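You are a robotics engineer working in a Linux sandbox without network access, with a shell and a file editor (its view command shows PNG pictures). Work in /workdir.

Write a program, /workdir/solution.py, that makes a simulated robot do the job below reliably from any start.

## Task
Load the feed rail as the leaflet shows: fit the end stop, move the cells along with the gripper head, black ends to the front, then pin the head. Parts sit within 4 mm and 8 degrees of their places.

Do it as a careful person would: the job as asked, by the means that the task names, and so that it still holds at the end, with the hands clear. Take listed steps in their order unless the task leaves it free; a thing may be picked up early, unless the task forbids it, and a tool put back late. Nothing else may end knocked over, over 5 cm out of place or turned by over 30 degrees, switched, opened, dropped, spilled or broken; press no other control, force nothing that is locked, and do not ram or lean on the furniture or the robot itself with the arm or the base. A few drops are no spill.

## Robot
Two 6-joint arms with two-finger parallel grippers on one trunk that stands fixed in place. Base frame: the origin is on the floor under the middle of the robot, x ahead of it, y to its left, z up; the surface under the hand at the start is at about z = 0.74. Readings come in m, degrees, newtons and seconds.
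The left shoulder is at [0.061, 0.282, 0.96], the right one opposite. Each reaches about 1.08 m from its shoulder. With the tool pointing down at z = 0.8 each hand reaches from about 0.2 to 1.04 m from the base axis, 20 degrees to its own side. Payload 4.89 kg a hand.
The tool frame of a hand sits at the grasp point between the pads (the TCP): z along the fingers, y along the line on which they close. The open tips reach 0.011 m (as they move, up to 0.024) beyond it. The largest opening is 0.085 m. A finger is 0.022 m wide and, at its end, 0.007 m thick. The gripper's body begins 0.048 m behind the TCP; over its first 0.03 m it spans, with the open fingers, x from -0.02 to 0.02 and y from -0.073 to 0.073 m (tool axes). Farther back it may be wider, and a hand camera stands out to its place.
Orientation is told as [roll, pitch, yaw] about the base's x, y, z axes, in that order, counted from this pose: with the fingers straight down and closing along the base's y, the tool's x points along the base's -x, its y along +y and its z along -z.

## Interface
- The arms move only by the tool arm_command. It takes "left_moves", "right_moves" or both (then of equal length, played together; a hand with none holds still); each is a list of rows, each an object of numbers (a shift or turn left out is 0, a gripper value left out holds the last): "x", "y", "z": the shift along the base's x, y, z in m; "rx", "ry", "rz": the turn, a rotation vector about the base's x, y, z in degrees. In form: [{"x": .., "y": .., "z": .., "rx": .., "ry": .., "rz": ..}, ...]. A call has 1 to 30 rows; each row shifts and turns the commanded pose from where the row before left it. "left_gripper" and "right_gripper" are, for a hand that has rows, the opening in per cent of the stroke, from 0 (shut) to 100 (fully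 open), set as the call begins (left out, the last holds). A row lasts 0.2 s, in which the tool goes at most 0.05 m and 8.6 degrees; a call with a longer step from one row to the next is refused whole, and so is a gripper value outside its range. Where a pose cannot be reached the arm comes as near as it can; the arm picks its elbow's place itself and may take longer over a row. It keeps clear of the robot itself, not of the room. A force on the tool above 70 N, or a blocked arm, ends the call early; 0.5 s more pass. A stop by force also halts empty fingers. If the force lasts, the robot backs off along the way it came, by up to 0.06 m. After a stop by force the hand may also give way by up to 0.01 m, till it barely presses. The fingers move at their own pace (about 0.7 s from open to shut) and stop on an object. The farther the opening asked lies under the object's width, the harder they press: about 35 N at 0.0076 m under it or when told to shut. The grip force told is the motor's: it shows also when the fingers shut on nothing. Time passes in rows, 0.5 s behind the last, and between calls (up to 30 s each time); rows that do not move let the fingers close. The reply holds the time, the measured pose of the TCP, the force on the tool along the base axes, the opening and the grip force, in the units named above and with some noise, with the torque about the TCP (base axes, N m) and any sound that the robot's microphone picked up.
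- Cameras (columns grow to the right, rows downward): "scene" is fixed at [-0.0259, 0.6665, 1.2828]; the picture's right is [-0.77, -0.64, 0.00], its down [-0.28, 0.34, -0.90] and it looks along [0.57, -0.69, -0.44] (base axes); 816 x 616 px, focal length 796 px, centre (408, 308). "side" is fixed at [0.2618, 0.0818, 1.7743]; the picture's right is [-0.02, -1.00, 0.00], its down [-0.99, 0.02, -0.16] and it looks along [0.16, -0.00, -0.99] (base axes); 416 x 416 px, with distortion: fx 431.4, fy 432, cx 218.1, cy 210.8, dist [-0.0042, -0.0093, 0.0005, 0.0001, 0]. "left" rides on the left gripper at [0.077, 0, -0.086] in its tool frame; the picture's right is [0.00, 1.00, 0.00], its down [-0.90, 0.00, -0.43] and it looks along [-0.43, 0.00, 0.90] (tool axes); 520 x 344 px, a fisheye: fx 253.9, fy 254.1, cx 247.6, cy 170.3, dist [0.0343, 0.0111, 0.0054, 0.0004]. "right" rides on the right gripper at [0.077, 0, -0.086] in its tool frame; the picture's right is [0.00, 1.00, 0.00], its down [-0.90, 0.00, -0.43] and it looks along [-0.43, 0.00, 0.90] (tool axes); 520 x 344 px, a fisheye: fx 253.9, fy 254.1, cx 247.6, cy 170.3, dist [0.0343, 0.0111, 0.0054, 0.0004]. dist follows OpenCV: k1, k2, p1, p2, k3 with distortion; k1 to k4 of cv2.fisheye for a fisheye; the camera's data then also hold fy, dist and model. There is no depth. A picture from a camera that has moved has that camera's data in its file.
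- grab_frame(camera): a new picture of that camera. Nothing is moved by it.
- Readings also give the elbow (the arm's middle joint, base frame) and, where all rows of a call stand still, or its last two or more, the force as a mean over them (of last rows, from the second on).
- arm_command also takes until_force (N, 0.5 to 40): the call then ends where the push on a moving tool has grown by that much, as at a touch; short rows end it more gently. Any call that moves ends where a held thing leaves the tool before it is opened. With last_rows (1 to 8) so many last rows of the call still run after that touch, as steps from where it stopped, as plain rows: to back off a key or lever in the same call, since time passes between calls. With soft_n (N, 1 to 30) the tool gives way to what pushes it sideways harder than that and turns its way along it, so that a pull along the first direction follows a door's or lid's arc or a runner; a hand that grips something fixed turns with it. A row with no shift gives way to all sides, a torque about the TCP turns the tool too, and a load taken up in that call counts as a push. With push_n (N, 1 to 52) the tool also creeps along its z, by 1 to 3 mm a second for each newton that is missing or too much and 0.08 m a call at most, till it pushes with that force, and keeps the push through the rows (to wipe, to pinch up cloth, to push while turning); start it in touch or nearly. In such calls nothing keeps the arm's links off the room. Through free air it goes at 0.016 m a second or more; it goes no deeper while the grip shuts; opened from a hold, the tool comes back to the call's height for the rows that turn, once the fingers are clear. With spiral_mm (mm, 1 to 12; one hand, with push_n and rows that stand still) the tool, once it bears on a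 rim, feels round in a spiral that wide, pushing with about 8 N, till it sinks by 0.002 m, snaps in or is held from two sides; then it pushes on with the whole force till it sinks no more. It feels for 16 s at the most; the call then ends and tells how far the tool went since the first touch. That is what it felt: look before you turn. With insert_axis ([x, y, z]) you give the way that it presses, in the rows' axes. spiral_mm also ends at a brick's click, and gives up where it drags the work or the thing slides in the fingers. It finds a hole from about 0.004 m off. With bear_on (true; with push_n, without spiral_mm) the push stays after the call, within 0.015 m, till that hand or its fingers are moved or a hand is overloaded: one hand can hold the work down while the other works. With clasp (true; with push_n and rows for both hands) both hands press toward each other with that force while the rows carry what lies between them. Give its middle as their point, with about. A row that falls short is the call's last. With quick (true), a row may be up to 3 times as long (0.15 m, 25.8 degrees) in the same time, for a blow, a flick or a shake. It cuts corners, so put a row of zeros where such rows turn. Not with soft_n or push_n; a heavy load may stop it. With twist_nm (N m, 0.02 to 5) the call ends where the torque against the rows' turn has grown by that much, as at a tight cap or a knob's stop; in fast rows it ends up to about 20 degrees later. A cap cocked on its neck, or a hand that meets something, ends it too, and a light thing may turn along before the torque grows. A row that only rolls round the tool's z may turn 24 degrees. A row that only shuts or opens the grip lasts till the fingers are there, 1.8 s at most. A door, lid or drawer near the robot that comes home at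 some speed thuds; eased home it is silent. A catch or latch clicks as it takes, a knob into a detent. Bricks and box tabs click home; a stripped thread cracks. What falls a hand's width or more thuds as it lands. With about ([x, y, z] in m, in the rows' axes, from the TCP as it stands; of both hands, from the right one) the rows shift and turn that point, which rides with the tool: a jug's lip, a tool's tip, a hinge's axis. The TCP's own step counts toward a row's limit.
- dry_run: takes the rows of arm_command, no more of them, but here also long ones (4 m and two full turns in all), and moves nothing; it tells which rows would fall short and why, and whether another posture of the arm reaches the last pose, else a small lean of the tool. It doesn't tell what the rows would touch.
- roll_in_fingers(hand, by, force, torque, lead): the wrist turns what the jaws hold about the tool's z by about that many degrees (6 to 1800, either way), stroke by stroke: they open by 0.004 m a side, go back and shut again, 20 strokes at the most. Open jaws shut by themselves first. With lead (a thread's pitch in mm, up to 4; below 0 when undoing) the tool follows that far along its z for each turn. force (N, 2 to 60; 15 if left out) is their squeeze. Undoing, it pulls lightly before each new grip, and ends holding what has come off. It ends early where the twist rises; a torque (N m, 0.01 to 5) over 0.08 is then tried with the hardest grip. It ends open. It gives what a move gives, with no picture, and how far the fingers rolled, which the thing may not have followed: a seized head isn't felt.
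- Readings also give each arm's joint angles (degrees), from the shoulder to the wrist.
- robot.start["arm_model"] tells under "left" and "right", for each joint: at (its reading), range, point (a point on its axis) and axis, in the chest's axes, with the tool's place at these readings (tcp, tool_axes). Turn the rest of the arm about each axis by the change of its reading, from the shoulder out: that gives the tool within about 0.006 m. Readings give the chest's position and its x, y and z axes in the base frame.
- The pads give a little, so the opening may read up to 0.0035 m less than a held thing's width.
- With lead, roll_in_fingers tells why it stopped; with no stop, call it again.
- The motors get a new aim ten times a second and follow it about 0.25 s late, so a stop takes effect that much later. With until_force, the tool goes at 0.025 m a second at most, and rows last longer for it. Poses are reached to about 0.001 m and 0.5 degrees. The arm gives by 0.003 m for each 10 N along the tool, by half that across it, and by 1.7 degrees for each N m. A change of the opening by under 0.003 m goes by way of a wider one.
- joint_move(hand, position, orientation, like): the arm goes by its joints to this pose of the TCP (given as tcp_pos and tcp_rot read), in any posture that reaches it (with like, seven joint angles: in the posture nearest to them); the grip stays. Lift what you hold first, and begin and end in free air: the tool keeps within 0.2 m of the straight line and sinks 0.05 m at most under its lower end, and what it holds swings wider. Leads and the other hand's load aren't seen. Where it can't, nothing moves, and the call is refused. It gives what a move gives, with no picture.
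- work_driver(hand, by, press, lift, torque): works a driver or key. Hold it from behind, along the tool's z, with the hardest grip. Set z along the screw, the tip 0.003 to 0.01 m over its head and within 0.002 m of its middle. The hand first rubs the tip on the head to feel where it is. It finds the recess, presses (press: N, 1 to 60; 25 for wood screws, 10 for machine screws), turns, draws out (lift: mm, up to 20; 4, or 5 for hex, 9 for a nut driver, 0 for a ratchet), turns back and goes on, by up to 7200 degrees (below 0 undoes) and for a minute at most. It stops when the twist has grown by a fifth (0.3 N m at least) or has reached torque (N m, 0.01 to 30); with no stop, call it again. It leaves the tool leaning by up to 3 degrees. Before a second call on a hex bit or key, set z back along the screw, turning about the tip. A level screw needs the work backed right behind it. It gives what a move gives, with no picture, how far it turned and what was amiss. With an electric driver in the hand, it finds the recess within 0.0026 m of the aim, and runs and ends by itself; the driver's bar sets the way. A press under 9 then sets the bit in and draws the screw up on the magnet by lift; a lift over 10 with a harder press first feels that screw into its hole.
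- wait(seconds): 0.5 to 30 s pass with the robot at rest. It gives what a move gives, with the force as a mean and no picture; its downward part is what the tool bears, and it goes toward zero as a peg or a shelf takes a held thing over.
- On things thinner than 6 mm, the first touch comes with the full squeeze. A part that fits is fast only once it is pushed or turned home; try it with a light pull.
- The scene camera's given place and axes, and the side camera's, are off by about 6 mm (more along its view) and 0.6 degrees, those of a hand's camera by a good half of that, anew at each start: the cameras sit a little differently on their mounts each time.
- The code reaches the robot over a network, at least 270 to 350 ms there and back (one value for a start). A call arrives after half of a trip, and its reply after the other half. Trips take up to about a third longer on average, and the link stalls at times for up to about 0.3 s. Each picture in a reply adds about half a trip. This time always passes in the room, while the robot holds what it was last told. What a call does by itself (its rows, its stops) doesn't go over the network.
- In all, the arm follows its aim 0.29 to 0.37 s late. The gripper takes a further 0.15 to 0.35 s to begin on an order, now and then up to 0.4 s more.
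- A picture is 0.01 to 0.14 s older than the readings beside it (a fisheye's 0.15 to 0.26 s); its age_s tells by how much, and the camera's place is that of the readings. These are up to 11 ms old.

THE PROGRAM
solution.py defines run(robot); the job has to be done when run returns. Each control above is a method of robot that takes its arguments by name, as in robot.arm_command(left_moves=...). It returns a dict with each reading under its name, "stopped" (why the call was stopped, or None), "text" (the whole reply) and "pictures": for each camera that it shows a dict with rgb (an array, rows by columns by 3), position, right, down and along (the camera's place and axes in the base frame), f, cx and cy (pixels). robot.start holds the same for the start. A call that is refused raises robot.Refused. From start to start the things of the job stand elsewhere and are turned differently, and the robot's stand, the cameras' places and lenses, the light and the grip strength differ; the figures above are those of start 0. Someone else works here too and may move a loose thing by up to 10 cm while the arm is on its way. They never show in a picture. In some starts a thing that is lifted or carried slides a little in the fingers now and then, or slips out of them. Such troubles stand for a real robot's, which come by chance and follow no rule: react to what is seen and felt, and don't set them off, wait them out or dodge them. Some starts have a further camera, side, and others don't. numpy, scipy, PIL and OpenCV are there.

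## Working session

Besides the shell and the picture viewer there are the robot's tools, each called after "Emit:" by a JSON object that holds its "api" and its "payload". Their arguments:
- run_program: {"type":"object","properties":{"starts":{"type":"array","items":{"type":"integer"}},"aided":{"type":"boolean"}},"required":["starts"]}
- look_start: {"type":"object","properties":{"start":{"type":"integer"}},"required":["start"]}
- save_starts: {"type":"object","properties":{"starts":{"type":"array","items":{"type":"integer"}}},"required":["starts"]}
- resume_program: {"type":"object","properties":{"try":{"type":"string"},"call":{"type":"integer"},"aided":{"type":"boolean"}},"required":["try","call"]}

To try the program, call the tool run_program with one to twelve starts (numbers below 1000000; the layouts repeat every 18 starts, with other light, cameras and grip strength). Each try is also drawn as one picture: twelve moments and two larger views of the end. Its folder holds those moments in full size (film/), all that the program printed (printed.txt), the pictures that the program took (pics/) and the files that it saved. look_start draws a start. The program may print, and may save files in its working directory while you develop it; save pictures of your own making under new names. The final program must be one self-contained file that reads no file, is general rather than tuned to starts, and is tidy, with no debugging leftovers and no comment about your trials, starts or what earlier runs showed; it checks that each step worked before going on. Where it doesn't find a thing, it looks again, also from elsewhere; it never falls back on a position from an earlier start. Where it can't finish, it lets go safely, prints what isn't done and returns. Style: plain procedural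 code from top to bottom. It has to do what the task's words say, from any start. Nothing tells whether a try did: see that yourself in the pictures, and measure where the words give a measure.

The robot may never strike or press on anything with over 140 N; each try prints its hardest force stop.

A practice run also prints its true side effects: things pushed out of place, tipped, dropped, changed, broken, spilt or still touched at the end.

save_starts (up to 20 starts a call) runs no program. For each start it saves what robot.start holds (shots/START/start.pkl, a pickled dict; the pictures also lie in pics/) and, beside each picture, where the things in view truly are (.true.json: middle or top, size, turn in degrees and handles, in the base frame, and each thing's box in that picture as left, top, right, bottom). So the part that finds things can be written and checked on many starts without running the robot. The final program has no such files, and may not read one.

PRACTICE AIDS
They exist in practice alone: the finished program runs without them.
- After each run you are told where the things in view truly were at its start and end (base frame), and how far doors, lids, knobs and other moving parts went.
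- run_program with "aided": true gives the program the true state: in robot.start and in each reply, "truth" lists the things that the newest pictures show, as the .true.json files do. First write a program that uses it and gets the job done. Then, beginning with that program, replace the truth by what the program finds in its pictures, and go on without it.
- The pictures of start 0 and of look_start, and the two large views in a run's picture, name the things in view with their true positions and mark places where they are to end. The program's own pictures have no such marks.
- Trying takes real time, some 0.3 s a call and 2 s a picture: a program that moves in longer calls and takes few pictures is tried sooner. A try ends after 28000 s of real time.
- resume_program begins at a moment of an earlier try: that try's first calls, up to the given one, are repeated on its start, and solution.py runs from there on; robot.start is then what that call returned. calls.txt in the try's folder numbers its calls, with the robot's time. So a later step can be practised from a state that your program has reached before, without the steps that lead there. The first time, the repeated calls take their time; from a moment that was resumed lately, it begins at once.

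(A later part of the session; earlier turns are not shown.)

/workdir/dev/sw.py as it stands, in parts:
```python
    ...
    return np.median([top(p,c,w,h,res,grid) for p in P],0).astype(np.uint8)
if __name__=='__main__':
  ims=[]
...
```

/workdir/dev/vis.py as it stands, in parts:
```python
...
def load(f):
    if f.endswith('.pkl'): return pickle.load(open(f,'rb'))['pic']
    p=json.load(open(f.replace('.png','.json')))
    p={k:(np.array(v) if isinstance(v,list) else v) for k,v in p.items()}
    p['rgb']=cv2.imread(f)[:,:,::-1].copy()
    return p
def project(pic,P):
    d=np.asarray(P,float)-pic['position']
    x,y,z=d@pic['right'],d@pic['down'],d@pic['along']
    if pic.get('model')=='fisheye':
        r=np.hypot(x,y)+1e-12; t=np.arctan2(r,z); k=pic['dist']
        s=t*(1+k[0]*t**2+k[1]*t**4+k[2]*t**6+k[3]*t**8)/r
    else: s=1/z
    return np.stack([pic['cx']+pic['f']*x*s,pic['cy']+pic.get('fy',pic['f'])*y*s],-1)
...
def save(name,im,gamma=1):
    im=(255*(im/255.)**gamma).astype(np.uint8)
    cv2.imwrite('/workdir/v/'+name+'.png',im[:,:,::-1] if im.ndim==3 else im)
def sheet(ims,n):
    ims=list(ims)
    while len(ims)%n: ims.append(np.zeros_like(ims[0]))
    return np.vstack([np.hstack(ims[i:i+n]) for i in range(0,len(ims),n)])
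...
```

```bash
cd /workdir; for s in 1 2 7 16; do echo == $s; grep -v "^short\|^  rail\|^  push\|^\[(" runs/005_start$s/printed.txt | sed "s/'//g" | cut -c1-230 | head -7; done
cat > dev/e5.py <<'E'
import numpy as np
def run(robot):
    r=robot.start
    for h in ('right',):
        aim=np.array(r[h+'_tcp_pos'])
        def mv(d,n,rest=0,w=(0,0,0),waits=2,**kw):
            nonlocal aim
            d=np.array(d,float); aim=aim+d
            r=robot.arm_command(**{h+'_moves':[dict(zip(['x','y','z','rx','ry','rz'],map(float,np.r_[d,w]/n)))]*n+[{}]*rest},**kw)
            out=[np.round((np.array(r[h+'_tcp_pos'])-aim)*1000,1).tolist()]
            for i in range(waits):
                r=robot.wait(seconds=0.5); out.append(np.round((np.array(r[h+'_tcp_pos'])-aim)*1000,1).tolist())
            print(np.round(d*1000,1).tolist(),n,rest,kw,'|',*out,r[h+'_tcp_rot'])
        mv([-0.1,0,-0.15],5,waits=3)
        mv([0,0,0],2,waits=1); mv([0,0,0],2,waits=1); mv([0,0,0],1,waits=1)
        mv([0,0.1,0],3); mv([0,-0.1,0],10); mv([0.1,0,0],3); mv([-0.1,0,0],10)
        for d in (0.0005,0.0005,0.0005,-0.0005,-0.0005,-0.0005,0.001,0.001,-0.001,-0.001): mv([d,0,0],1,waits=1)
        for d in (0.0005,0.0005,0.0005,-0.0005,-0.0005,-0.0005): mv([0,d,0],1,waits=1)
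        for k in range(3):
            mv([0,0,-0.02],4,waits=1); mv([0,0,0.02],4,waits=1)
        for k in range(2):
            mv([0,0,-0.02],10,waits=1,until_force=5); mv([0,0,0.02],1,waits=1)
        mv([0,0,0],8,w=(0,0,60)); mv([0,0,0],8,w=(0,0,-60))
        mv([0.1,0.2,0.1],8); mv([-0.1,-0.2,-0.1],8)
E
cp dev/e5.py solution.py
```

```text
== 1
stop gap 15.9 F 33.1 up 15.9 [-0.7, -0.2, -27.9] 0 0; over 15.9 [-0.3, -0.1, -27.3] 0 1; down 15.9 [-1.3, 0.4, -28.6] 0 0; dz 1.3
c0 gap 21.3 F 32.8 up 21.3 [-2.7, -0.4, -15.3] 0 91; over 21.3 [-2.0, 0.4, -15.4] -0 91; down 21.3 [-2.3, -0.2, -15.2] -0 91; dz 0.3
  set [0.582, 0.085, 0.807] -90.0
c2 gap 20.9 F 33.0 up 20.9 [1.5, -0.4, -16.0] 0 90; over 20.9 [1.8, 0.2, -15.6] -0 89; down 20.9 [0.9, -0.1, -15.7] -0 90; dz 12.6
  set [0.585, 0.085, 0.813] 90.0
c5 gap 21.5 F 32.5 up 21.5 [-2.8, -0.3, -15.9] -0 90; over 21.5 [-2.9, -0.5, -15.6] -0 90; down 21.5 [-3.5, 0.0, -15.3] 0 90; dz 0.2
  set [0.583, 0.087, 0.807] -90.0
== 2
stop gap 15.8 F 19.7 up 15.8 [-0.2, 0.3, -27.5] 0 0; over 15.3 [-12.1, 0.1, -26.4] 21 53; down 15.9 [-15.7, -0.2, -14.8] -9 96; dz 12.4
c0 gap 21.0 F 19.6 up 21.0 [0.2, -0.1, -15.1] -0 90; over 21.0 [0.5, 0.4, -15.6] -0 90; down 21.0 [-0.4, -0.2, -15.0] -0 90; dz -0.1
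  set [0.481, 0.084, 0.807] -90.0
c2 gap 21.2 F 19.8 up 21.2 [-0.4, 0.7, -15.6] 0 90; over 21.2 [0.3, -0.3, -16.2] 0 90; down 21.2 [-0.2, -0.5, -15.3] 0 90; dz 11.6
  set [0.483, 0.085, 0.807] 91.0
c5 gap 21.2 F 19.3 up 21.2 [0.9, 0.2, -15.3] -0 90; over 21.2 [0.7, -0.1, -15.2] -0 90; down 21.2 [0.9, -0.1, -15.3] -0 90; dz 0.6
  set [0.483, 0.085, 0.807] -90.0
== 7
stop gap 16.0 F 41.5 up 16.0 [-1.1, 0.2, -27.4] 0 0; over 16.0 [-7.9, 0.1, -28.2] 14 34; down 16.0 [-8.6, 0.2, -28.7] 14 35; dz 15.5
c0 gap 21.5 F 41.6 up 21.5 [-1.0, -0.4, -16.8] -0 90; over 21.5 [-0.4, -0.3, -16.4] -0 90; down 21.5 [-0.8, 0.5, -16.5] -0 90; dz 0.6
  set [0.582, 0.085, 0.807] -90.0
c2 gap 21.3 F 41.5 up 21.3 [1.6, 0.2, -15.3] 0 90; over 21.3 [2.7, -0.2, -15.2] 0 90; down 21.3 [2.1, -0.5, -14.9] 0 90; dz 12.2
  set [0.585, 0.085, 0.813] 90.0
c5 gap 21.3 F 42.0 up 21.3 [-0.9, -0.1, -15.4] -0 90; over 21.3 [-1.8, -0.2, -15.7] 0 90; down 21.3 [-1.8, -0.4, -16.0] 0 90; dz 11.8
  set [0.583, 0.086, 0.807] -90.0
== 16
stop gap 16.2 F 29.9 up 15.3 [5.1, -0.1, -28.7] -7 1; over 15.3 [4.5, -0.2, -28.3] -7 1; down 15.3 [3.8, 0.3, -28.3] -7 4; dz 13.8
c0 gap 20.5 F 30.1 up 20.5 [3.8, 0.3, -26.3] -2 85; over 20.5 [3.8, -0.2, -25.9] -2 85; down 20.5 [4.2, -0.3, -25.3] -1 88; dz 0.9
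  set [0.782, 0.086, 0.807] -90.0
c2 gap 21.5 F 29.8 up 21.5 [2.0, -0.1, -16.2] -0 90; over 21.5 [2.1, -0.2, -16.1] -0 90; down 21.5 [2.0, 0.4, -15.5] -0 90; dz 11.9
  set [0.785, 0.083, 0.813] 90.0
c5 gap 21.5 F 30.2 up 21.5 [-1.3, 0.3, -16.8] 0 90; over 21.5 [-0.9, -0.2, -16.6] -0 90; down 21.5 [-1.3, 0.4, -16.7] -0 90; dz 0.6
  set [0.783, 0.087, 0.807] -90.0
```

Emit:
{"api": "run_program", "payload": {"starts": [7]}}

```text
start 7: the program ran to its end; ended at 133 s after 86 calls; force stops 0; side effects: none; picture: runs/006_start7/film.png
truly, at the start (base frame, m): trial cell middle [0.452, 0.2, 0.756], turned -96.0 degrees; trial cell middle [0.438, 0.075, 0.756], turned -96.0 degrees; trial cell middle [0.429, -0.009, 0.756], turned -96.0 degrees; round lot divider middle [0.447, 0.158, 0.756], turned -96.0 degrees; trial cell middle [0.457, 0.242, 0.756], turned -96.0 degrees; trial cell middle [0.443, 0.117, 0.756], turned -96.0 degrees; trial cell middle [0.433, 0.033, 0.756], turned -96.0 degrees; end stop middle [0.434, -0.1, 0.766], turned -50.0 degrees; lock pin middle [0.494, -0.133, 0.766], turned 29.0 degrees; sliding gripper head middle [0.605, 0.182, 0.828], slid to 0.0 (shut 0.0, open 0.149); pin block middle [0.449, -0.208, 0.759], turned -90.0 degrees; leaflet middle [0.825, 0.1, 0.873], turned -84.0 degrees; grooved cell tray middle [0.443, 0.117, 0.744], turned -96.0 degrees
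truly, at the end (base frame, m): trial cell middle [0.452, 0.2, 0.756], turned -96.0 degrees; trial cell middle [0.438, 0.075, 0.756], turned -96.0 degrees; trial cell middle [0.429, -0.009, 0.756], turned -96.0 degrees; round lot divider middle [0.447, 0.158, 0.756], turned -96.0 degrees; trial cell middle [0.457, 0.242, 0.756], turned -96.0 degrees; trial cell middle [0.443, 0.117, 0.756], turned -96.0 degrees; trial cell middle [0.433, 0.033, 0.756], turned -96.0 degrees; end stop middle [0.434, -0.1, 0.766], turned -50.0 degrees; lock pin middle [0.494, -0.133, 0.766], turned 29.0 degrees; pin block middle [0.449, -0.208, 0.759], turned -90.0 degrees; sliding gripper head middle [0.605, 0.182, 0.828], slid to 0.0 (shut 0.0, open 0.149); grooved cell tray middle [0.443, 0.117, 0.744], turned -96.0 degrees; leaflet middle [0.825, 0.1, 0.873], turned -84.0 degrees
truly, parts that move: sliding gripper head slides from 0 (shut) to 149 (open) mm: 0 at the start, 0 to 0 on the way, 0 at the end
[-0.2, -0.1, 0.4] [-0.0, 0.0, 0.4] [-0.0, 0.0, 0.4] [0.1, 0.0, 0.0]
[0.5, 0.0, 0.0] 1 0 {} | [-0.5, 0.0, 0.4] [-0.5, 0.0, 0.4] [0.1, 0.0, 0.0]
[0.5, 0.0, 0.0] 1 0 {} | [-1.0, 0.0, 0.4] [-1.0, 0.0, 0.4] [0.1, 0.0, 0.0]
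[0.5, 0.0, 0.0] 1 0 {} | [0.1, -0.4, 0.3] [0.1, -0.4, 0.3] [0.1, 0.0, 0.0]
[-0.5, 0.0, 0.0] 1 0 {} | [-0.8, -0.1, 0.3] [-0.5, -0.2, 0.3] [0.1, 0.0, 0.0]
[-0.5, 0.0, 0.0] 1 0 {} | [-0.0, -0.2, 0.3] [-0.0, -0.2, 0.3] [0.1, 0.0, 0.0]
[-0.5, 0.0, 0.0] 1 0 {} | [-0.2, -0.6, 0.4] [-0.2, -0.6, 0.4] [0.1, 0.0, 0.0]
[1.0, 0.0, 0.0] 1 0 {} | [-0.4, -0.3, 0.5] [-0.4, -0.3, 0.5] [0.1, 0.0, 0.0]
[1.0, 0.0, 0.0] 1 0 {} | [-0.5, 0.4, 0.3] [-0.6, 0.4, 0.3] [0.1, 0.0, 0.0]
[-1.0, 0.0, 0.0] 1 0 {} | [-0.4, -0.1, 0.4] [-0.5, -0.1, 0.4] [0.1, 0.0, 0.0]
[-1.0, 0.0, 0.0] 1 0 {} | [-0.3, -0.7, 0.3] [-0.3, -0.7, 0.3] [0.1, 0.0, 0.0]
[0.0, 0.5, 0.0] 1 0 {} | [-1.0, -0.3, 0.3] [-1.0, -0.3, 0.3] [0.1, 0.0, 0.0]
[0.0, 0.5, 0.0] 1 0 {} | [-1.0, -0.8, 0.3] [-1.0, -0.8, 0.3] [0.1, 0.0, 0.0]
[0.0, 0.5, 0.0] 1 0 {} | [-0.4, 0.1, 0.4] [-0.4, 0.0, 0.4] [0.1, 0.0, 0.0]
[0.0, -0.5, 0.0] 1 0 {} | [-0.5, 0.5, 0.4] [-0.4, 0.5, 0.4] [0.1, 0.0, 0.0]
[0.0, -0.5, 0.0] 1 0 {} | [-0.0, 0.1, 0.3] [-0.0, 0.1, 0.3] [0.1, 0.0, 0.0]
[0.0, -0.5, 0.0] 1 0 {} | [-1.0, 0.1, 0.3] [-1.0, 0.2, 0.3] [0.1, 0.0, 0.0]
[0.0, 0.0, -20.0] 4 0 {} | [0.2, 0.5, 0.2] [0.2, 0.4, 0.3] [0.1, 0.0, 0.0]
[0.0, 0.0, 20.0] 4 0 {} | [-0.8, 0.3, -0.8] [-0.7, 0.3, -0.8] [0.1, 0.0, 0.0]
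[0.0, 0.0, -20.0] 4 0 {} | [-0.9, 0.0, -0.2] [-1.0, 0.0, -0.1] [0.1, 0.0, 0.0]
[0.0, 0.0, 20.0] 4 0 {} | [-0.8, -0.9, 0.1] [-0.6, -0.9, 0.1] [0.1, 0.0, 0.0]
[0.0, 0.0, -20.0] 4 0 {} | [-0.3, -0.7, -0.2] [-0.3, -0.7, -0.1] [0.1, 0.0, 0.0]
[0.0, 0.0, 20.0] 4 0 {} | [-0.5, 0.2, -0.1] [-0.3, 0.2, -0.1] [0.1, 0.0, 0.0]
[0.0, 0.0, -20.0] 10 0 {'until_force': 5} | [1.0, 0.0, -1.4] [1.0, 0.0, -1.2] [0.1, 0.0, 0.0]
[0.0, 0.0, 20.0] 1 0 {} | [0.4, -0.1, -1.1] [0.9, -0.1, -0.4] [0.1, 0.0, 0.0]
[0.0, 0.0, -20.0] 10 0 {'until_force': 5} | [-0.4, 0.1, -0.1] [-0.5, 0.1, -0.1] [0.1, 0.0, 0.0]
[0.0, 0.0, 20.0] 1 0 {} | [-0.6, 0.2, -0.5] [-0.4, 0.2, -0.4] [0.1, 0.0, 0.0]
[0.0, 0.0, 0.0] 8 0 {} | [0.2, -0.5, -0.3] [0.2, -0.5, -0.3] [0.2, -0.5, -0.3] [0.1, 0.0, 59.9]
[0.0, 0.0, 0.0] 8 0 {} | [-0.3, -0.2, 0.4] [-0.3, -0.2, 0.3] [-0.3, -0.2, 0.4] [0.1, 0.0, -0.1]
[100.0, 200.0, 100.0] 8 0 {} | [0.3, 1.2, 0.2] [0.4, 0.9, 0.3] [0.4, 0.9, 0.3] [0.1, 0.0, -0.1]
[-100.0, -200.0, -100.0] 8 0 {} | [-1.6, 0.0, -0.2] [-1.4, 0.4, -0.2] [-1.4, 0.4, -0.1] [0.1, 0.0, -0.1]
```

```bash
cd /workdir; sed 's/, /,/g' runs/006_start7/printed.txt | head -18
```

```text
[-100.0,0.0,-150.0] 5 0 {} | [0.6,-1.4,-0.4] [0.7,-1.3,-0.4] [0.7,-1.3,-0.4] [0.7,-1.3,-0.4] [0.1,0.0,0.0]
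[0.0,0.0,0.0] 2 0 {} | [0.7,-1.3,-0.4] [0.7,-1.3,-0.4] [0.1,0.0,0.0]
[0.0,0.0,0.0] 2 0 {} | [0.7,-1.3,-0.4] [0.7,-1.3,-0.4] [0.1,0.0,0.0]
[0.0,0.0,0.0] 1 0 {} | [0.7,-1.3,-0.4] [0.7,-1.3,-0.4] [0.1,0.0,0.0]
[0.0,100.0,0.0] 3 0 {} | [0.5,0.5,1.8] [0.1,0.5,1.9] [0.1,0.5,1.9] [0.1,0.0,0.0]
[0.0,-100.0,0.0] 10 0 {} | [-0.5,-1.0,0.4] [-0.5,-0.9,0.4] [-0.5,-0.9,0.5] [0.1,0.0,0.0]
[100.0,0.0,0.0] 3 0 {} | [-1.8,0.4,0.0] [-1.9,0.4,0.1] [-1.9,0.4,0.1] [0.1,0.0,0.0]
[-100.0,0.0,0.0] 10 0 {} | [-0.2,-0.1,0.4] [-0.0,0.0,0.4] [-0.0,0.0,0.4] [0.1,0.0,0.0]
[0.5,0.0,0.0] 1 0 {} | [-0.5,0.0,0.4] [-0.5,0.0,0.4] [0.1,0.0,0.0]
[0.5,0.0,0.0] 1 0 {} | [-1.0,0.0,0.4] [-1.0,0.0,0.4] [0.1,0.0,0.0]
[0.5,0.0,0.0] 1 0 {} | [0.1,-0.4,0.3] [0.1,-0.4,0.3] [0.1,0.0,0.0]
[-0.5,0.0,0.0] 1 0 {} | [-0.8,-0.1,0.3] [-0.5,-0.2,0.3] [0.1,0.0,0.0]
[-0.5,0.0,0.0] 1 0 {} | [-0.0,-0.2,0.3] [-0.0,-0.2,0.3] [0.1,0.0,0.0]
[-0.5,0.0,0.0] 1 0 {} | [-0.2,-0.6,0.4] [-0.2,-0.6,0.4] [0.1,0.0,0.0]
[1.0,0.0,0.0] 1 0 {} | [-0.4,-0.3,0.5] [-0.4,-0.3,0.5] [0.1,0.0,0.0]
[1.0,0.0,0.0] 1 0 {} | [-0.5,0.4,0.3] [-0.6,0.4,0.3] [0.1,0.0,0.0]
[-1.0,0.0,0.0] 1 0 {} | [-0.4,-0.1,0.4] [-0.5,-0.1,0.4] [0.1,0.0,0.0]
[-1.0,0.0,0.0] 1 0 {} | [-0.3,-0.7,0.3] [-0.3,-0.7,0.3] [0.1,0.0,0.0]
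```

```bash
cd /workdir/dev; cat > p1_head.py <<'E'
"""Load the feed rail: end stop, 3 white cells, divider, 3 orange cells, lock pin.

Everything is found with the two hand cameras, by fitting simple solid models
to the edges in their pictures. A pose is a pair (position, Rotation).
"""
import cv2
import numpy as np
from scipy.optimize import least_squares
from scipy.spatial.transform import Rotation as Rot

MM = 0.001
X, Y, Z = np.eye(3)


def box(tone, x, y, z):
    """A block between the given limits, in mm."""
    return tone, np.array([x, y, z]).T * MM, False


def rod(tone, x, y, radius, z):
    """A cylinder along z, in mm."""
    return tone, np.array([(x - radius, x + radius), (y - radius, y + radius), z]).T * MM, True


E
cat > p2_models.py <<'E'
RAIL = [
    box("dark", (-53, 95), (-202.5, 223), (0, 8)),
    box("dark", (-39, 72), (-180, 200), (42, 56)),
    box("dark", (-39, -36.3), (-180, 200), (56, 62)),
    box("dark", (36.3, 39.5), (-180, 200), (56, 68)),
    box("light", (65.5, 90.5), (21.5, 47.5), (8, 74.5)),
    box("light", (51, 63), (12, 200), (56, 64)),
    box("light", (48, 66), (3, 12), (56, 75)),
    box("light", (-5.5, 5.5), (-127.5, 10), (81, 89)),
    box("dark", (-10.5, 10.5), (-30, -11), (89, 105)),
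    box("dark", (-10.5, 10.5), (-106.5, -87.5), (89, 105)),
    box("light", (45, 65), (-30, -11), (87, 108)),
    box("light", (45, 65), (-106.5, -87.5), (87, 108)),
    box("light", (10.5, 45), (-25.5, -15.5), (93, 101)),
    box("light", (10.5, 45), (-102, -92), (93, 101)),
    rod("dark", 77.8, 34.7, 5.3, (74.4, 74.6)),
    rod("light", -43, -192.5, 5, (8, 9.5)),
    rod("light", 86, -192.5, 5, (8, 9.5)),
    rod("light", -43, 213, 5, (8, 9.5)),
    rod("light", 86, 213, 5, (8, 9.5)),
]
HEAD = [
    box("light", (-14, 62.5), (168.5, 199.5), (83, 106.5)),
    box("light", (62.5, 90.5), (170, 198), (76, 92)),
    rod("dark", 0, 184, 11, (106.5, 134)),
    rod("dark", 77.8, 184, 5, (91.9, 92.1)),
    box("dark", (-27, 27), (160, 185), (58, 80)),
]


E
cat > p3_vision.py <<'E'
HUES = {"red": (0, 13), "orange": (26, 11), "yellow": (49, 13), "blue": (224, 22)}


def unit(v):
    return v / (np.linalg.norm(v, axis=-1, keepdims=True) + 1e-12)


def turn(axis, degrees):
    return Rot.from_rotvec(np.multiply(axis, degrees), degrees=True)


def placed(pose, points):
    return pose[0] + pose[1].apply(points)


def combined(outer, inner):
    return placed(outer, inner[0]), outer[1] * inner[1]


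def inverse(pose):
    return -pose[1].inv().apply(pose[0]), pose[1].inv()


def tip_reach(gap):
    """How far the finger tips stand out beyond the TCP at this opening."""
    return 0.024 - 0.013 * (max(gap, 0) / 0.085) ** 2.3


def finger_solids(gap):
    """The gripper in its own frame: x ahead when it points down, z up."""
    g, tip = gap / 2 / MM, tip_reach(gap) / MM
    solids = [box("dark", (-30, 30), (-75, 75), (48, 100))]
    for s in (-1, 1):
        solids.append(box("dark", (-12, 12), sorted((s * g, s * (g + 15))), (-tip, 39 - tip)))
        solids.append(box("dark", (-19, 19), sorted((s * (g + 1), s * (g + 38))), (36 - tip, 60)))
    return solids


def tone_maps(rgb):
    """Per tone, how much each pixel looks like it; the grey table sets the white balance."""
    image = cv2.GaussianBlur(rgb.astype(np.float32), (0, 0), 0.7)
    grey = image.mean(2)
    plain = (np.ptp(image, axis=2) < 0.3 * grey) & (grey > np.percentile(grey, 55))
    image /= np.median(image[plain] if plain.any() else image.reshape(-1, 3), axis=0) + 1
    hue, _, value = cv2.split(cv2.cvtColor(image, cv2.COLOR_RGB2HSV))
    colour = np.ptp(image, axis=2) / (value + 0.1)
    maps = {"rgb": image, "light": image.mean(2), "dark": 1 - value, "white": image.min(2)}
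    for tone, (middle, width) in HUES.items():
        maps[tone] = colour * np.exp(-(((hue - middle + 180) % 360 - 180) / width) ** 4)
    return maps


def mounted(view, mount):
    """The view with its camera corrected by a shift and a turn in the camera's own axes."""
    position, axes = view["told"]
    return dict(view, eye=position + axes.apply(mount[:3]), axes=axes * Rot.from_rotvec(mount[3:]))


def make_view(picture, hand_pose, gap, mount):
    axes = Rot.from_matrix(np.column_stack([picture[k] for k in ("right", "down", "along")]))
    view = {
        "told": (np.array(picture["position"]), axes),
        "focal": np.array([picture["f"], picture["fy"]]),
        "middle": np.array([picture["cx"], picture["cy"]]),
        "dist": np.r_[np.array(picture["dist"])[::-1], 1],
        "maps": tone_maps(picture["rgb"]),
        "fingers": (finger_solids(gap), hand_pose),
    }
    return mounted(view, mount)


def project(view, points):
    d = (points - view["eye"]) @ view["axes"].as_matrix()
    r = np.hypot(d[..., :1], d[..., 1:2]) + 1e-12
    angle = np.minimum(np.arctan2(r, d[..., 2:]), 1.6)
    return view["middle"] + view["focal"] * d[..., :2] / r * angle * np.polyval(view["dist"], angle ** 2)


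def rays(view, pixels):
    xy = (pixels - view["middle"]) / view["focal"]
    angle = r = np.linalg.norm(xy, axis=-1, keepdims=True) + 1e-12
    for _ in range(6):
        angle = r / np.polyval(view["dist"], angle ** 2)
    return np.concatenate([xy / r * np.sin(angle), np.cos(angle)], -1) @ view["axes"].as_matrix().T


def in_picture(view, pixels):
    rows, columns = view["maps"]["light"].shape
    inside = ((pixels > 3) & (pixels < [columns - 4, rows - 4])).all(-1)
    return inside & (np.linalg.norm((pixels - view["middle"]) / view["focal"], axis=-1) < 1.0)


def sample(view, tone, pixels):
    """Values of a tone map at an (n, m, 2) array of pixels."""
    return cv2.remap(view["maps"][tone], pixels.astype(np.float32), None, cv2.INTER_LINEAR,
                     borderMode=cv2.BORDER_REPLICATE)


def first_hit(solids, eye, directions):
    """For each ray, the index of the first solid that it meets (-1: none) and how far that is."""
    d = np.where(np.abs(directions) < 1e-9, 1e-9, directions)
    index, depth = np.full(len(d), -1), np.full(len(d), np.inf)
    for i, (_, limits, is_round) in enumerate(solids):
        a, b = (limits[0] - eye) / d, (limits[1] - eye) / d
        enter, leave = np.minimum(a, b).max(1), np.maximum(a, b).min(1)
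        if is_round:
            offset, radius = (eye - limits.mean(0))[:2], np.ptp(limits[:, 0]) / 2
            square, half = (d[:, :2] ** 2).sum(1), d[:, :2] @ offset
            root = np.sqrt(np.maximum(half ** 2 - square * (offset @ offset - radius ** 2), 0))
            enter, leave = np.maximum(enter, (-half - root) / square), np.minimum(leave, (root - half) / square)
        hit = (enter < leave) & (enter > 0) & (enter < depth)
        index[hit], depth[hit] = i, enter[hit]
    return index, depth


def hidden(view, points, screens=()):
    """Which points lie behind the fingers or behind the given (solids, pose) pairs."""
    result = np.zeros(len(points), bool)
    for solids, pose in [view["fingers"], *screens]:
        eye = placed(inverse(pose), view["eye"])
        result |= first_hit(solids, eye, placed(inverse(pose), points) - eye)[1] < 0.99
    return result


def edge_points(solid, eye):
    """Points along the edges of a solid as seen from the eye, with the edges' directions."""
    _, limits, is_round = solid
    middle, half = limits.mean(0), np.ptp(limits, axis=0) / 2
    step = np.linalg.norm(eye - middle) / 90
    points, tangents, lines = [], [], []
    if is_round:
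        angle = np.linspace(0, 2 * np.pi, int(2 * np.pi * half[0] / step) + 8, endpoint=False)
        radial = np.column_stack([np.cos(angle), np.sin(angle), 0 * angle])
        for s in (-1, 1):
            points.append(middle + radial * half[0] + s * half[2] * Z)
            tangents.append(np.cross(Z, radial))
            away = eye - middle
            a = np.arctan2(away[1], away[0]) + s * np.arccos(min(half[0] / (np.hypot(*away[:2]) + 1e-9), 1))
            lines.append((middle + half[0] * np.array([np.cos(a), np.sin(a), 0]), 2))
    else:
        lines = [(middle + half * np.roll([0, a, b], axis), axis)
                 for axis in range(3) for a in (-1, 1) for b in (-1, 1)]
    for centre, axis in lines:
        count = min(int(2 * half[axis] / step), 40)
        along = np.linspace(-half[axis], half[axis], count + 2)[1:-1]
        points.append(centre + np.outer(along, np.eye(3)[axis]))
        tangents.append(np.tile(np.eye(3)[axis], (count, 1)))
    return np.vstack(points), np.vstack(tangents)


def outline(view, solids, pose, screens):
    """The visible outline of a model: points and outward directions in its frame, and their solids."""
    eye = placed(inverse(pose), view["eye"])
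    parts = [edge_points(solid, eye) for solid in solids]
    points, tangents = np.vstack([p for p, _ in parts]), np.vstack([t for _, t in parts])
    owner = np.concatenate([np.full(len(p), i) for i, (p, _) in enumerate(parts)])
    sight = points - eye
    across = unit(np.cross(sight, tangents)) * np.linalg.norm(sight, axis=1, keepdims=True)
    (a, depth_a), (b, depth_b) = (first_hit(solids, eye, sight + s * 0.002 * across) for s in (1, -1))
    across[a == owner] *= -1
    tones = np.array([solid[0] for solid in solids] + ["none"])
    keep = ((a == owner) | (b == owner)) & (tones[a] != tones[b]) & (np.minimum(depth_a, depth_b) > 0.97)
    keep &= (np.where(a == owner, depth_a, depth_b) > 0.9) & in_picture(view, project(view, placed(pose, points)))
    points, across, owner = points[keep], across[keep], owner[keep]
    free = ~hidden(view, placed(pose, points + 0.008 * across), screens)
    return points[free], across[free], owner[free]


def match_edges(view, solids, pose, reach, screens=()):
    """Pair a model's outline with the picture's edges within reach (pixels)."""
    points, across, owner = outline(view, solids, pose, screens)
    pixels = project(view, placed(pose, points))
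    normals = unit(project(view, placed(pose, points + 0.002 * across)) - pixels)
    shift, found = np.zeros(len(points)), np.zeros(len(points), bool)
    steps = np.arange(-reach - 1.5, reach + 1.6, 0.5)
    tones = np.array([solid[0] for solid in solids])[owner]
    for tone in set(tones):
        group = tones == tone
        track = pixels[group, None] + steps[:, None] * normals[group, None]
        like, rgb = sample(view, tone, track), sample(view, "rgb", track)
        drop = like[:, :-6] - like[:, 6:]
        slope = np.linalg.norm(rgb[:, 2:] - rgb[:, :-2], axis=2)
        merit = np.clip(drop, 0, 0.25) * slope[:, 2:-2] * np.exp(-(steps[3:-3] / (reach + 1)) ** 2)
        row, k = np.arange(len(track)), merit.argmax(1)
        found[group] = drop[row, k] > 0.08
        near = np.clip(k[:, None] + np.arange(5), 0, slope.shape[1] - 1)
        weight = np.take_along_axis(slope, near, 1) ** 4 + 1e-12
        shift[group] = (weight * steps[1:-1][near]).sum(1) / weight.sum(1)
    return {"points": points[found], "normals": normals[found], "owner": owner[found], "count": len(points),
            "pixels": (pixels + shift[:, None] * normals)[found], "close": np.sum(found & (np.abs(shift) < 1.2))}


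def edge_errors(view, pose, match):
    return ((project(view, placed(pose, match["points"])) - match["pixels"]) * match["normals"]).sum(1)


E
cat > util.py <<'E'
import glob,pickle,os
for f in sorted(glob.glob('/workdir/dev/p[1-4]_*.py')): exec(compile(open(f).read(),f,'exec'))
from vis import save,sheet
def hand_pose(r,h): return np.array(r[h+'_tcp_pos']),Rot.from_euler('xyz',r[h+'_tcp_rot'],degrees=True)
def loadv(f,mount=np.zeros(6)):
    d=pickle.load(open(f,'rb')); r=d['r']; pic=d['pic']
    h=min(('left','right'),key=lambda h:np.linalg.norm(np.array(r[h+'_tcp_pos'])-pic['position']))
    if isinstance(mount,dict): mount=mount[h]
    v=make_view(pic,hand_pose(r,h),r[h+'_finger_gap'],mount); v['rgb']=pic['rgb']; v['truth']=d.get('truth'); v['hand']=h; v['r']=r; v['file']=f
    return v
def overlay(v,items,k=3,crop=None,fingers=False,gamma=0.75):
    im=cv2.resize((255*(v['rgb']/255.)**gamma).astype(np.uint8),None,fx=k,fy=k,interpolation=cv2.INTER_CUBIC)
    allp=[]
    if fingers: items=items+[(v['fingers'][0],v['fingers'][1],None)]
    for solids,pose,scr in items:
        vv=v if scr is not None else dict(v,fingers=([],pose))
        pts,_,own=outline(vv,solids,pose,scr or [])
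        uv=project(v,placed(pose,pts)); allp.append(uv)
        for u in uv: cv2.circle(im,tuple(np.round(((u+.5)*k-.5)*16).astype(int).tolist()),16,(0,255,0),-1,cv2.LINE_AA,4)
    if crop:
        c=np.round((allp[0].mean(0) if len(allp[0]) else np.array([260,170]))*k).astype(int)
        im=np.pad(im,((crop,crop),(crop,crop),(0,0)))[c[1]+crop//2:c[1]+crop//2+crop,c[0]+crop//2:c[0]+crop//2+crop]
    return im[::-1,::-1]
E
cat > t1.py <<'E'
from util import *
M=pickle.load(open('m0.pkl','rb')); M={'left':M['l'],'right':M['r']}
R='../runs/003_start0/'
pose=(np.array([0.5322,0,0.74]),Rot.identity())
save('a',sheet([overlay(loadv(R+n+'.pkl',M),[(RAIL+HEAD,pose,[])],fingers=True)[:,200:1500] for n in ('r9','l3')],1))
E
python3 t1.py
```

```text
(no output)
```

View /workdir/v/a.png

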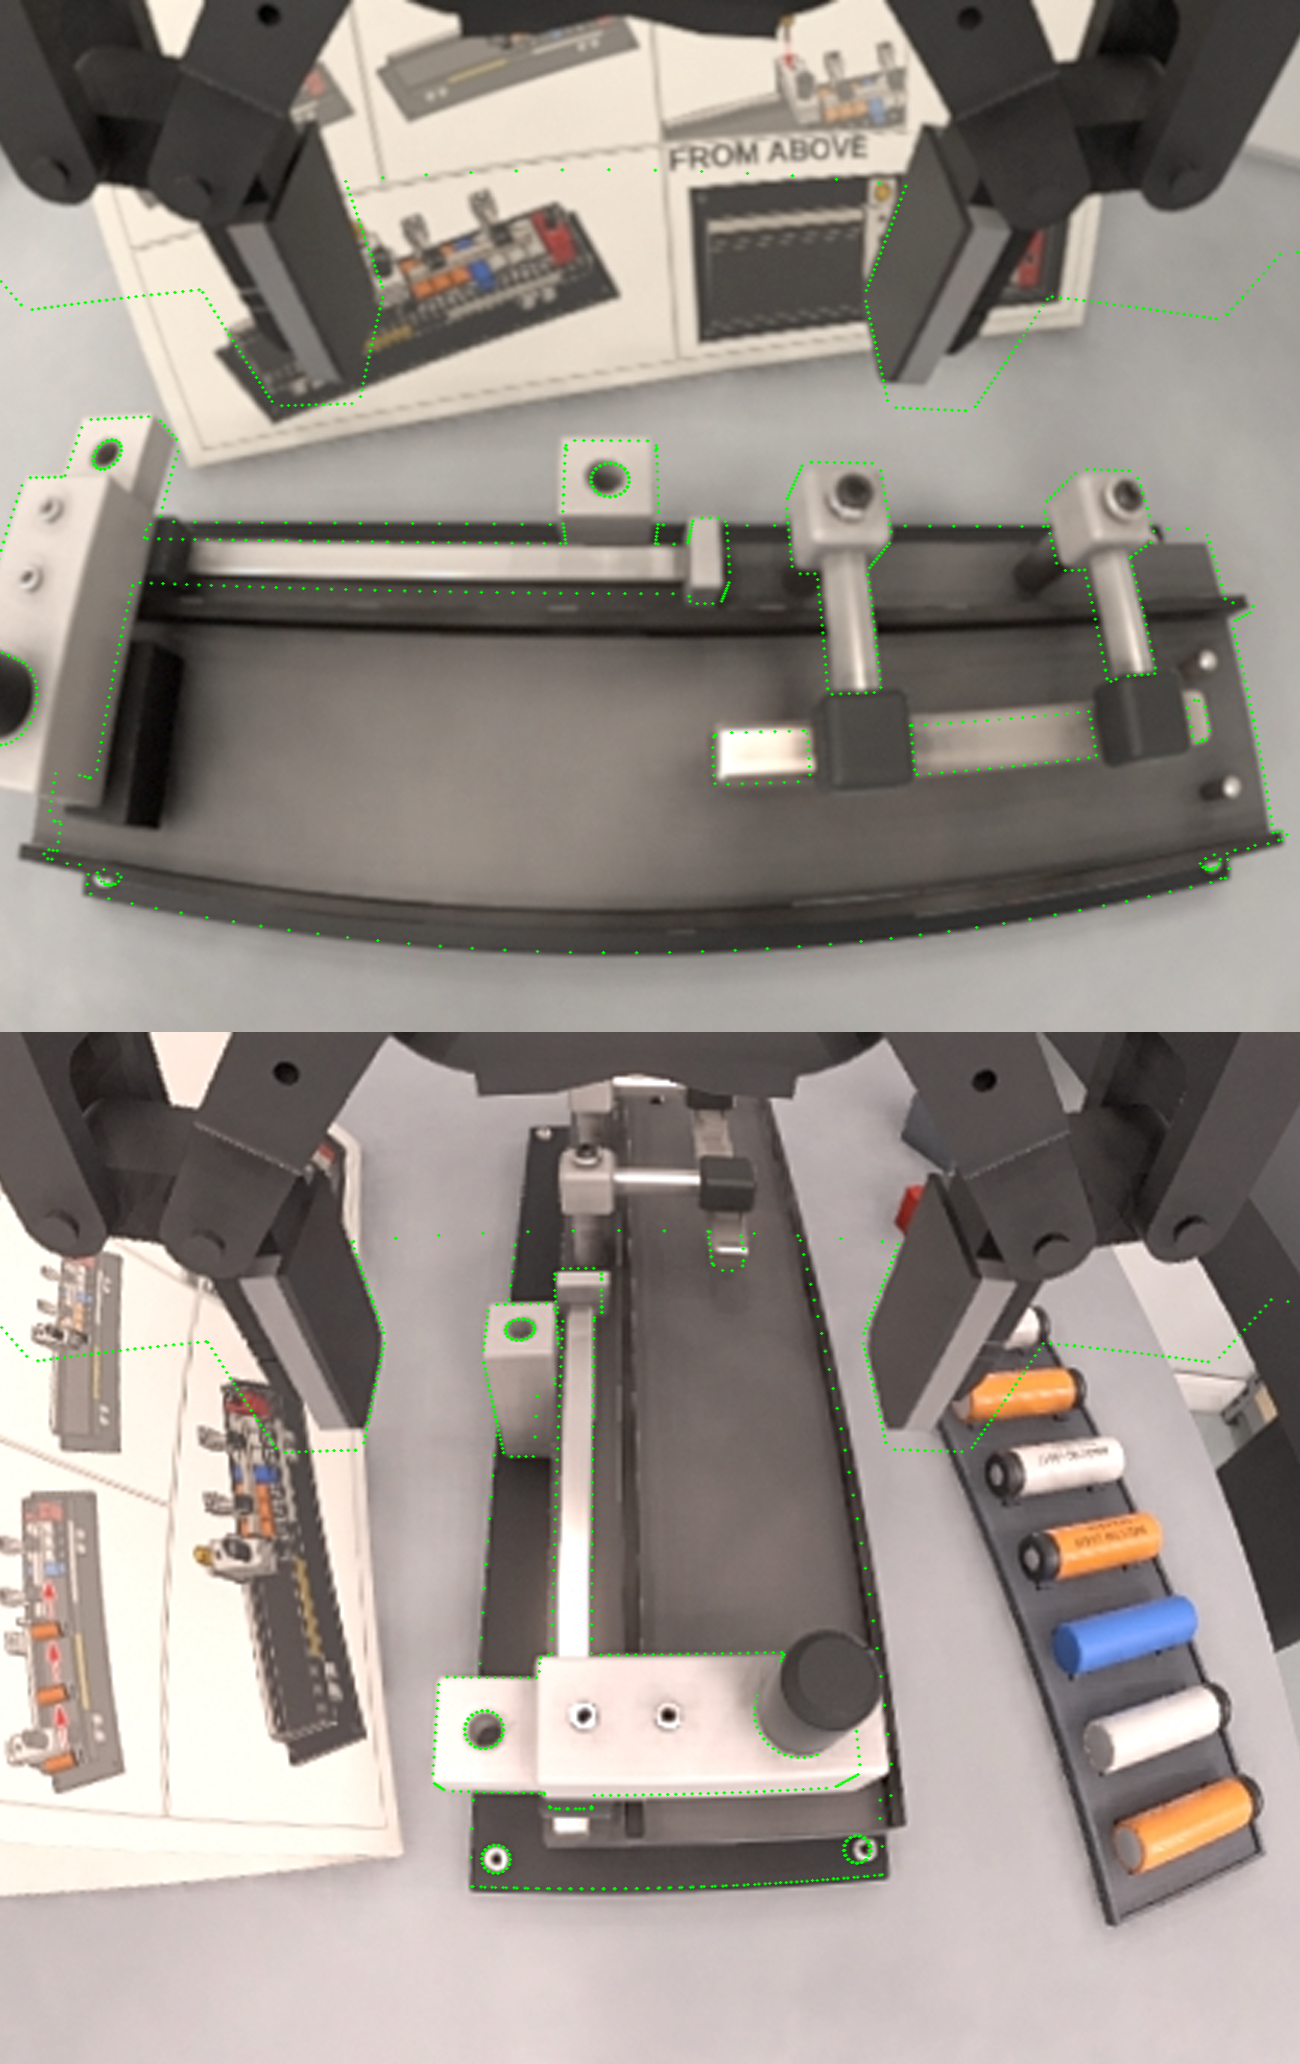

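```bash
cd /workdir/dev; python3 - <<'E'
import re
s=open('p3_vision.py').read()
s=s.replace('''    solids = [box("dark", (-30, 30), (-75, 75), (48, 100))]
    for s in (-1, 1):
        solids.append(box("dark", (-12, 12), sorted((s * g, s * (g + 15))), (-tip, 39 - tip)))
        solids.append(box("dark", (-19, 19), sorted((s * (g + 1), s * (g + 38))), (36 - tip, 60)))
''','''    solids = [box("dark", (-18, 18), (-75, 75), (57, 100))]
    for s in (-1, 1):
        solids.append(box("dark", (-11, 11), sorted((s * g, s * (g + 12))), (-tip, 39 - tip)))
        solids.append(box("dark", (-14, 14), sorted((s * (g + 2), s * (g + 36))), (35 - tip, 60)))
''')
open('p3_vision.py','w').write(s)
s=open('p2_models.py').read()
s=s.replace('(-180, 200)','(-180, 210)').replace('(-14, 62.5), (168.5','(-20, 62.5), (168.5').replace('(51, 63), (12, 200), (56, 64)','(51, 63), (12, 175), (62, 68)').replace('rod("light", -43','rod("light", -44')
open('p2_models.py','w').write(s)
E
cat > dims.py <<'E'
from util import *
import sys
def tolim(solid):
    t,l,r=solid
    return np.r_[l.mean(0)[:2],np.ptp(l[:,0])/2,0,l[:,2]] if r else l.T.ravel()
def fromlim(solid,v):
    t,l,r=solid
    return (t,np.array([[v[0]-v[2],v[0]+v[2]],[v[1]-v[2],v[1]+v[2]],v[4:6]]).T,r) if r else (t,v.reshape(3,2).T,r)
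def show(solids):
    for s in solids:
        v=np.round(tolim(s)*1000,1)
        print('    rod("%s", %g, %g, %g, (%g, %g)),'%(s[0],*v[:3],*v[4:]) if s[2] else '    box("%s", (%g, %g), (%g, %g), (%g, %g)),'%(s[0],*v))
def fitdims(solids,obs,nextra,getview,its=(4,3,2,2,2),sig=0.003,esig=None,screens=lambda o,e:[]):
    """obs: list; getview(o,e)->(view,pose,indices of e)"""
    D0=np.array([tolim(s) for s in solids]); D=D0.copy(); e=np.zeros(nextra); n=D.size
    for reach in its:
      cur=[fromlim(s,d) for s,d in zip(solids,D)]
      Ms=[]
      for o in obs:
        v,pose,_=getview(o,e); m=match_edges(v,cur,pose,reach,screens(o,e))
        L=np.array([s[1] for s in cur]); m['frac']=(m['points']-L[m['owner'],0])/(L[m['owner'],1]-L[m['owner'],0]); Ms.append(m)
      def res(o,m,D,e):
        L=np.array([fromlim(s,d)[1] for s,d in zip(solids,D)])
        v,pose,_=getview(o,e)
        return edge_errors(v,pose,dict(m,points=L[m['owner'],0]+m['frac']*(L[m['owner'],1]-L[m['owner'],0])))
      for inner in range(3):
        A=np.zeros((n+nextra,)*2); b=np.zeros(n+nextra); allr=[]
        for o,m in zip(obs,Ms):
            if not len(m['points']): continue
            r=res(o,m,D,e); J=np.zeros((len(r),n+nextra)); allr.append(r)
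            for k in range(6):
                D2=D.copy(); D2[:,k]+=1e-5; J[np.arange(len(r)),m['owner']*6+k]=(res(o,m,D2,e)-r)/1e-5
            for k in getview(o,e)[2]:
                e2=e.copy(); e2[k]+=1e-5; J[:,n+k]=(res(o,m,D,e2)-r)/1e-5
            w=1/(1+(r/(0.25*reach))**2); A+=J.T@(J*w[:,None]); b+=J.T@(w*r)
        W=np.r_[np.full(n,1/sig**2)*3,1/esig**2]
        dx=-np.linalg.solve(A+np.diag(W),b+W*np.r_[(D-D0).ravel(),e])
        D+=dx[:n].reshape(D.shape); e+=dx[n:]
        for s,d,d0 in zip(solids,D,D0):
            if s[2] and d0[5]-d0[4]<0.0005: mid=(d[4]+d[5])/2; d[4],d[5]=mid-0.0001,mid+0.0001
      r=np.concatenate(allr); print(reach,len(r),np.median(abs(r)))
    cur=[fromlim(s,d) for s,d in zip(solids,D)]
    own=np.concatenate([m['owner'] for m in Ms]); print([(i,int((own==i).sum()),round(float(np.median(abs(r[own==i]))),2)) for i in range(len(solids)) if (own==i).any()])
    return cur,e
if __name__=='__main__':
    obs=[]; keys=[]
    HX={0:(0.555,0.182),1:(0.605,0.182),2:(0.505,0.182),7:(0.605,0.182),16:(0.805,0.182)}
    for s,fs in [(0,[f'../runs/003_start0/{h}{i}.pkl' for h in 'lr' for i in range(16)])]+[(s,sorted(glob.glob(f'../runs/005_start{s}/*cal_*.pkl')+glob.glob(f'../runs/005_start{s}/*over_[lr].pkl'))) for s in (1,2,7,16)]:
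        for f in fs:
            v=loadv(f); k=(s,v['hand'])
            if k not in keys: keys.append(k)
            obs.append((v,keys.index(k),np.array([HX[s][0]-0.0228,HX[s][1]-0.182,0.74])))
    def gv(o,e): return mounted(o[0],e[6*o[1]:6*o[1]+6]),(o[2],Rot.identity()),range(6*o[1],6*o[1]+6)
    cur,e=fitdims(RAIL+HEAD,obs,6*len(keys),gv,its=(8,6,4,3,2,2),esig=np.full(6*len(keys),0.02))
    show(cur)
    for i,k in enumerate(keys): print(k,np.round(e[6*i:6*i+3]*1000,2),np.round(np.degrees(e[6*i+3:6*i+6]),2))
    pickle.dump({k:e[6*i:6*i+6] for i,k in enumerate(keys)},open('mounts.pkl','wb'))
E
export OMP_NUM_THREADS=1; time python3 dims.py
```

```text
8 39958 0.4532192094105732
6 41590 0.3908792478302725
4 43994 0.3527645789643964
3 46750 0.32884296532039337
2 45399 0.30582306434488893
2 47600 0.2999478909037614
[(0, 6195, 0.21), (1, 1295, 0.25), (2, 1544, 0.33), (3, 130, 0.19), (4, 1870, 0.44), (5, 9965, 0.26), (6, 1728, 0.28), (7, 4019, 0.62), (8, 805, 0.32), (9, 593, 0.34), (10, 1672, 0.56), (11, 1433, 0.62), (12, 1927, 0.45), (13, 1683, 0.4), (15, 1040, 0.22), (16, 1015, 0.32), (17, 732, 0.21), (18, 513, 0.22), (19, 3212, 0.26), (20, 2383, 0.21), (21, 1964, 0.26), (22, 1870, 0.29), (23, 12, 0.46)]
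    box("dark", (-54.6, 95.8), (-204.1, 224.5), (1.4, 6)),
    box("dark", (-41.3, 66.8), (-179.1, 210.2), (41.2, 54.6)),
    box("dark", (-41.3, -36.3), (-178.4, 209.4), (60.6, 60.7)),
    box("dark", (37.3, 41.8), (-178.6, 210.3), (56, 66.5)),
    box("light", (66.8, 90.2), (22.8, 47.8), (7.9, 74.9)),
    box("light", (51.9, 62.1), (14.8, 162.6), (61.7, 61.7)),
    box("light", (45.9, 65.8), (4.6, 12.5), (73.1, 73.2)),
    box("light", (-5.5, 5.9), (-125.8, 9), (87.3, 90.7)),
    box("dark", (-9, 10.7), (-30.9, -12), (90.5, 103.4)),
    box("dark", (-9.2, 10.9), (-106.8, -87.7), (90.4, 103.4)),
    box("light", (44.8, 63.4), (-30.8, -12), (88.6, 106.6)),
    box("light", (45.1, 63.6), (-106.2, -87.7), (88.5, 106.3)),
    box("light", (11, 42.7), (-26.5, -16.5), (96.3, 98.7)),
    box("light", (10.9, 43), (-102.5, -92.1), (96.3, 98.5)),
    rod("dark", 77.8, 34.7, 5.3, (74.4, 74.6)),
    rod("light", -44.5, -192.4, 4.6, (8.9, 8.9)),
    rod("light", 86.7, -192.4, 4.7, (8.7, 8.8)),
    rod("light", -45.2, 213.1, 4.5, (9.5, 9.5)),
    rod("light", 85.6, 212.7, 4.4, (9.8, 9.8)),
    box("light", (-21.8, 62.6), (168, 199.4), (77.8, 104.1)),
    box("light", (65.8, 90.2), (170.1, 197.7), (91.5, 91.5)),
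    rod("dark", -0.1, 183.8, 10.7, (105.9, 134.6)),
    rod("dark", 77.6, 184.2, 4.7, (90.8, 91)),
    box("dark", (-27.1, 25.8), (160, 183.3), (58, 77.7)),
(0, 'left') [ 2.25 -0.42 -1.54] [-0.05 -0.15  0.1 ]
(0, 'right') [-0.23 -3.43 -1.31] [-0.06  0.18 -0.52]
(1, 'right') [-0.67 -2.9  -1.85] [-0.15 -0.07 -0.  ]
(1, 'left') [-3.16 -0.13 -0.43] [ 0.02  0.28 -0.01]
(2, 'right') [ 0.42 -3.39 -0.58] [-0.08 -0.06 -0.01]
(2, 'left') [-1.24 -2.7   2.99] [-0.36 -0.07 -0.02]
(7, 'right') [-0.85  0.42 -3.04] [ 0.17 -0.36  0.25]
(7, 'left') [-1.45 -4.07  5.37] [0.16 0.   0.3 ]
(16, 'right') [-1.91 -0.98  2.22] [-0.03 -0.05  0.1 ]
(16, 'left') [-2.76 -0.89  1.61] [-0.35  0.31 -0.11]
real	1m1.092s
user	0m55.485s
sys	0m1.497s
```

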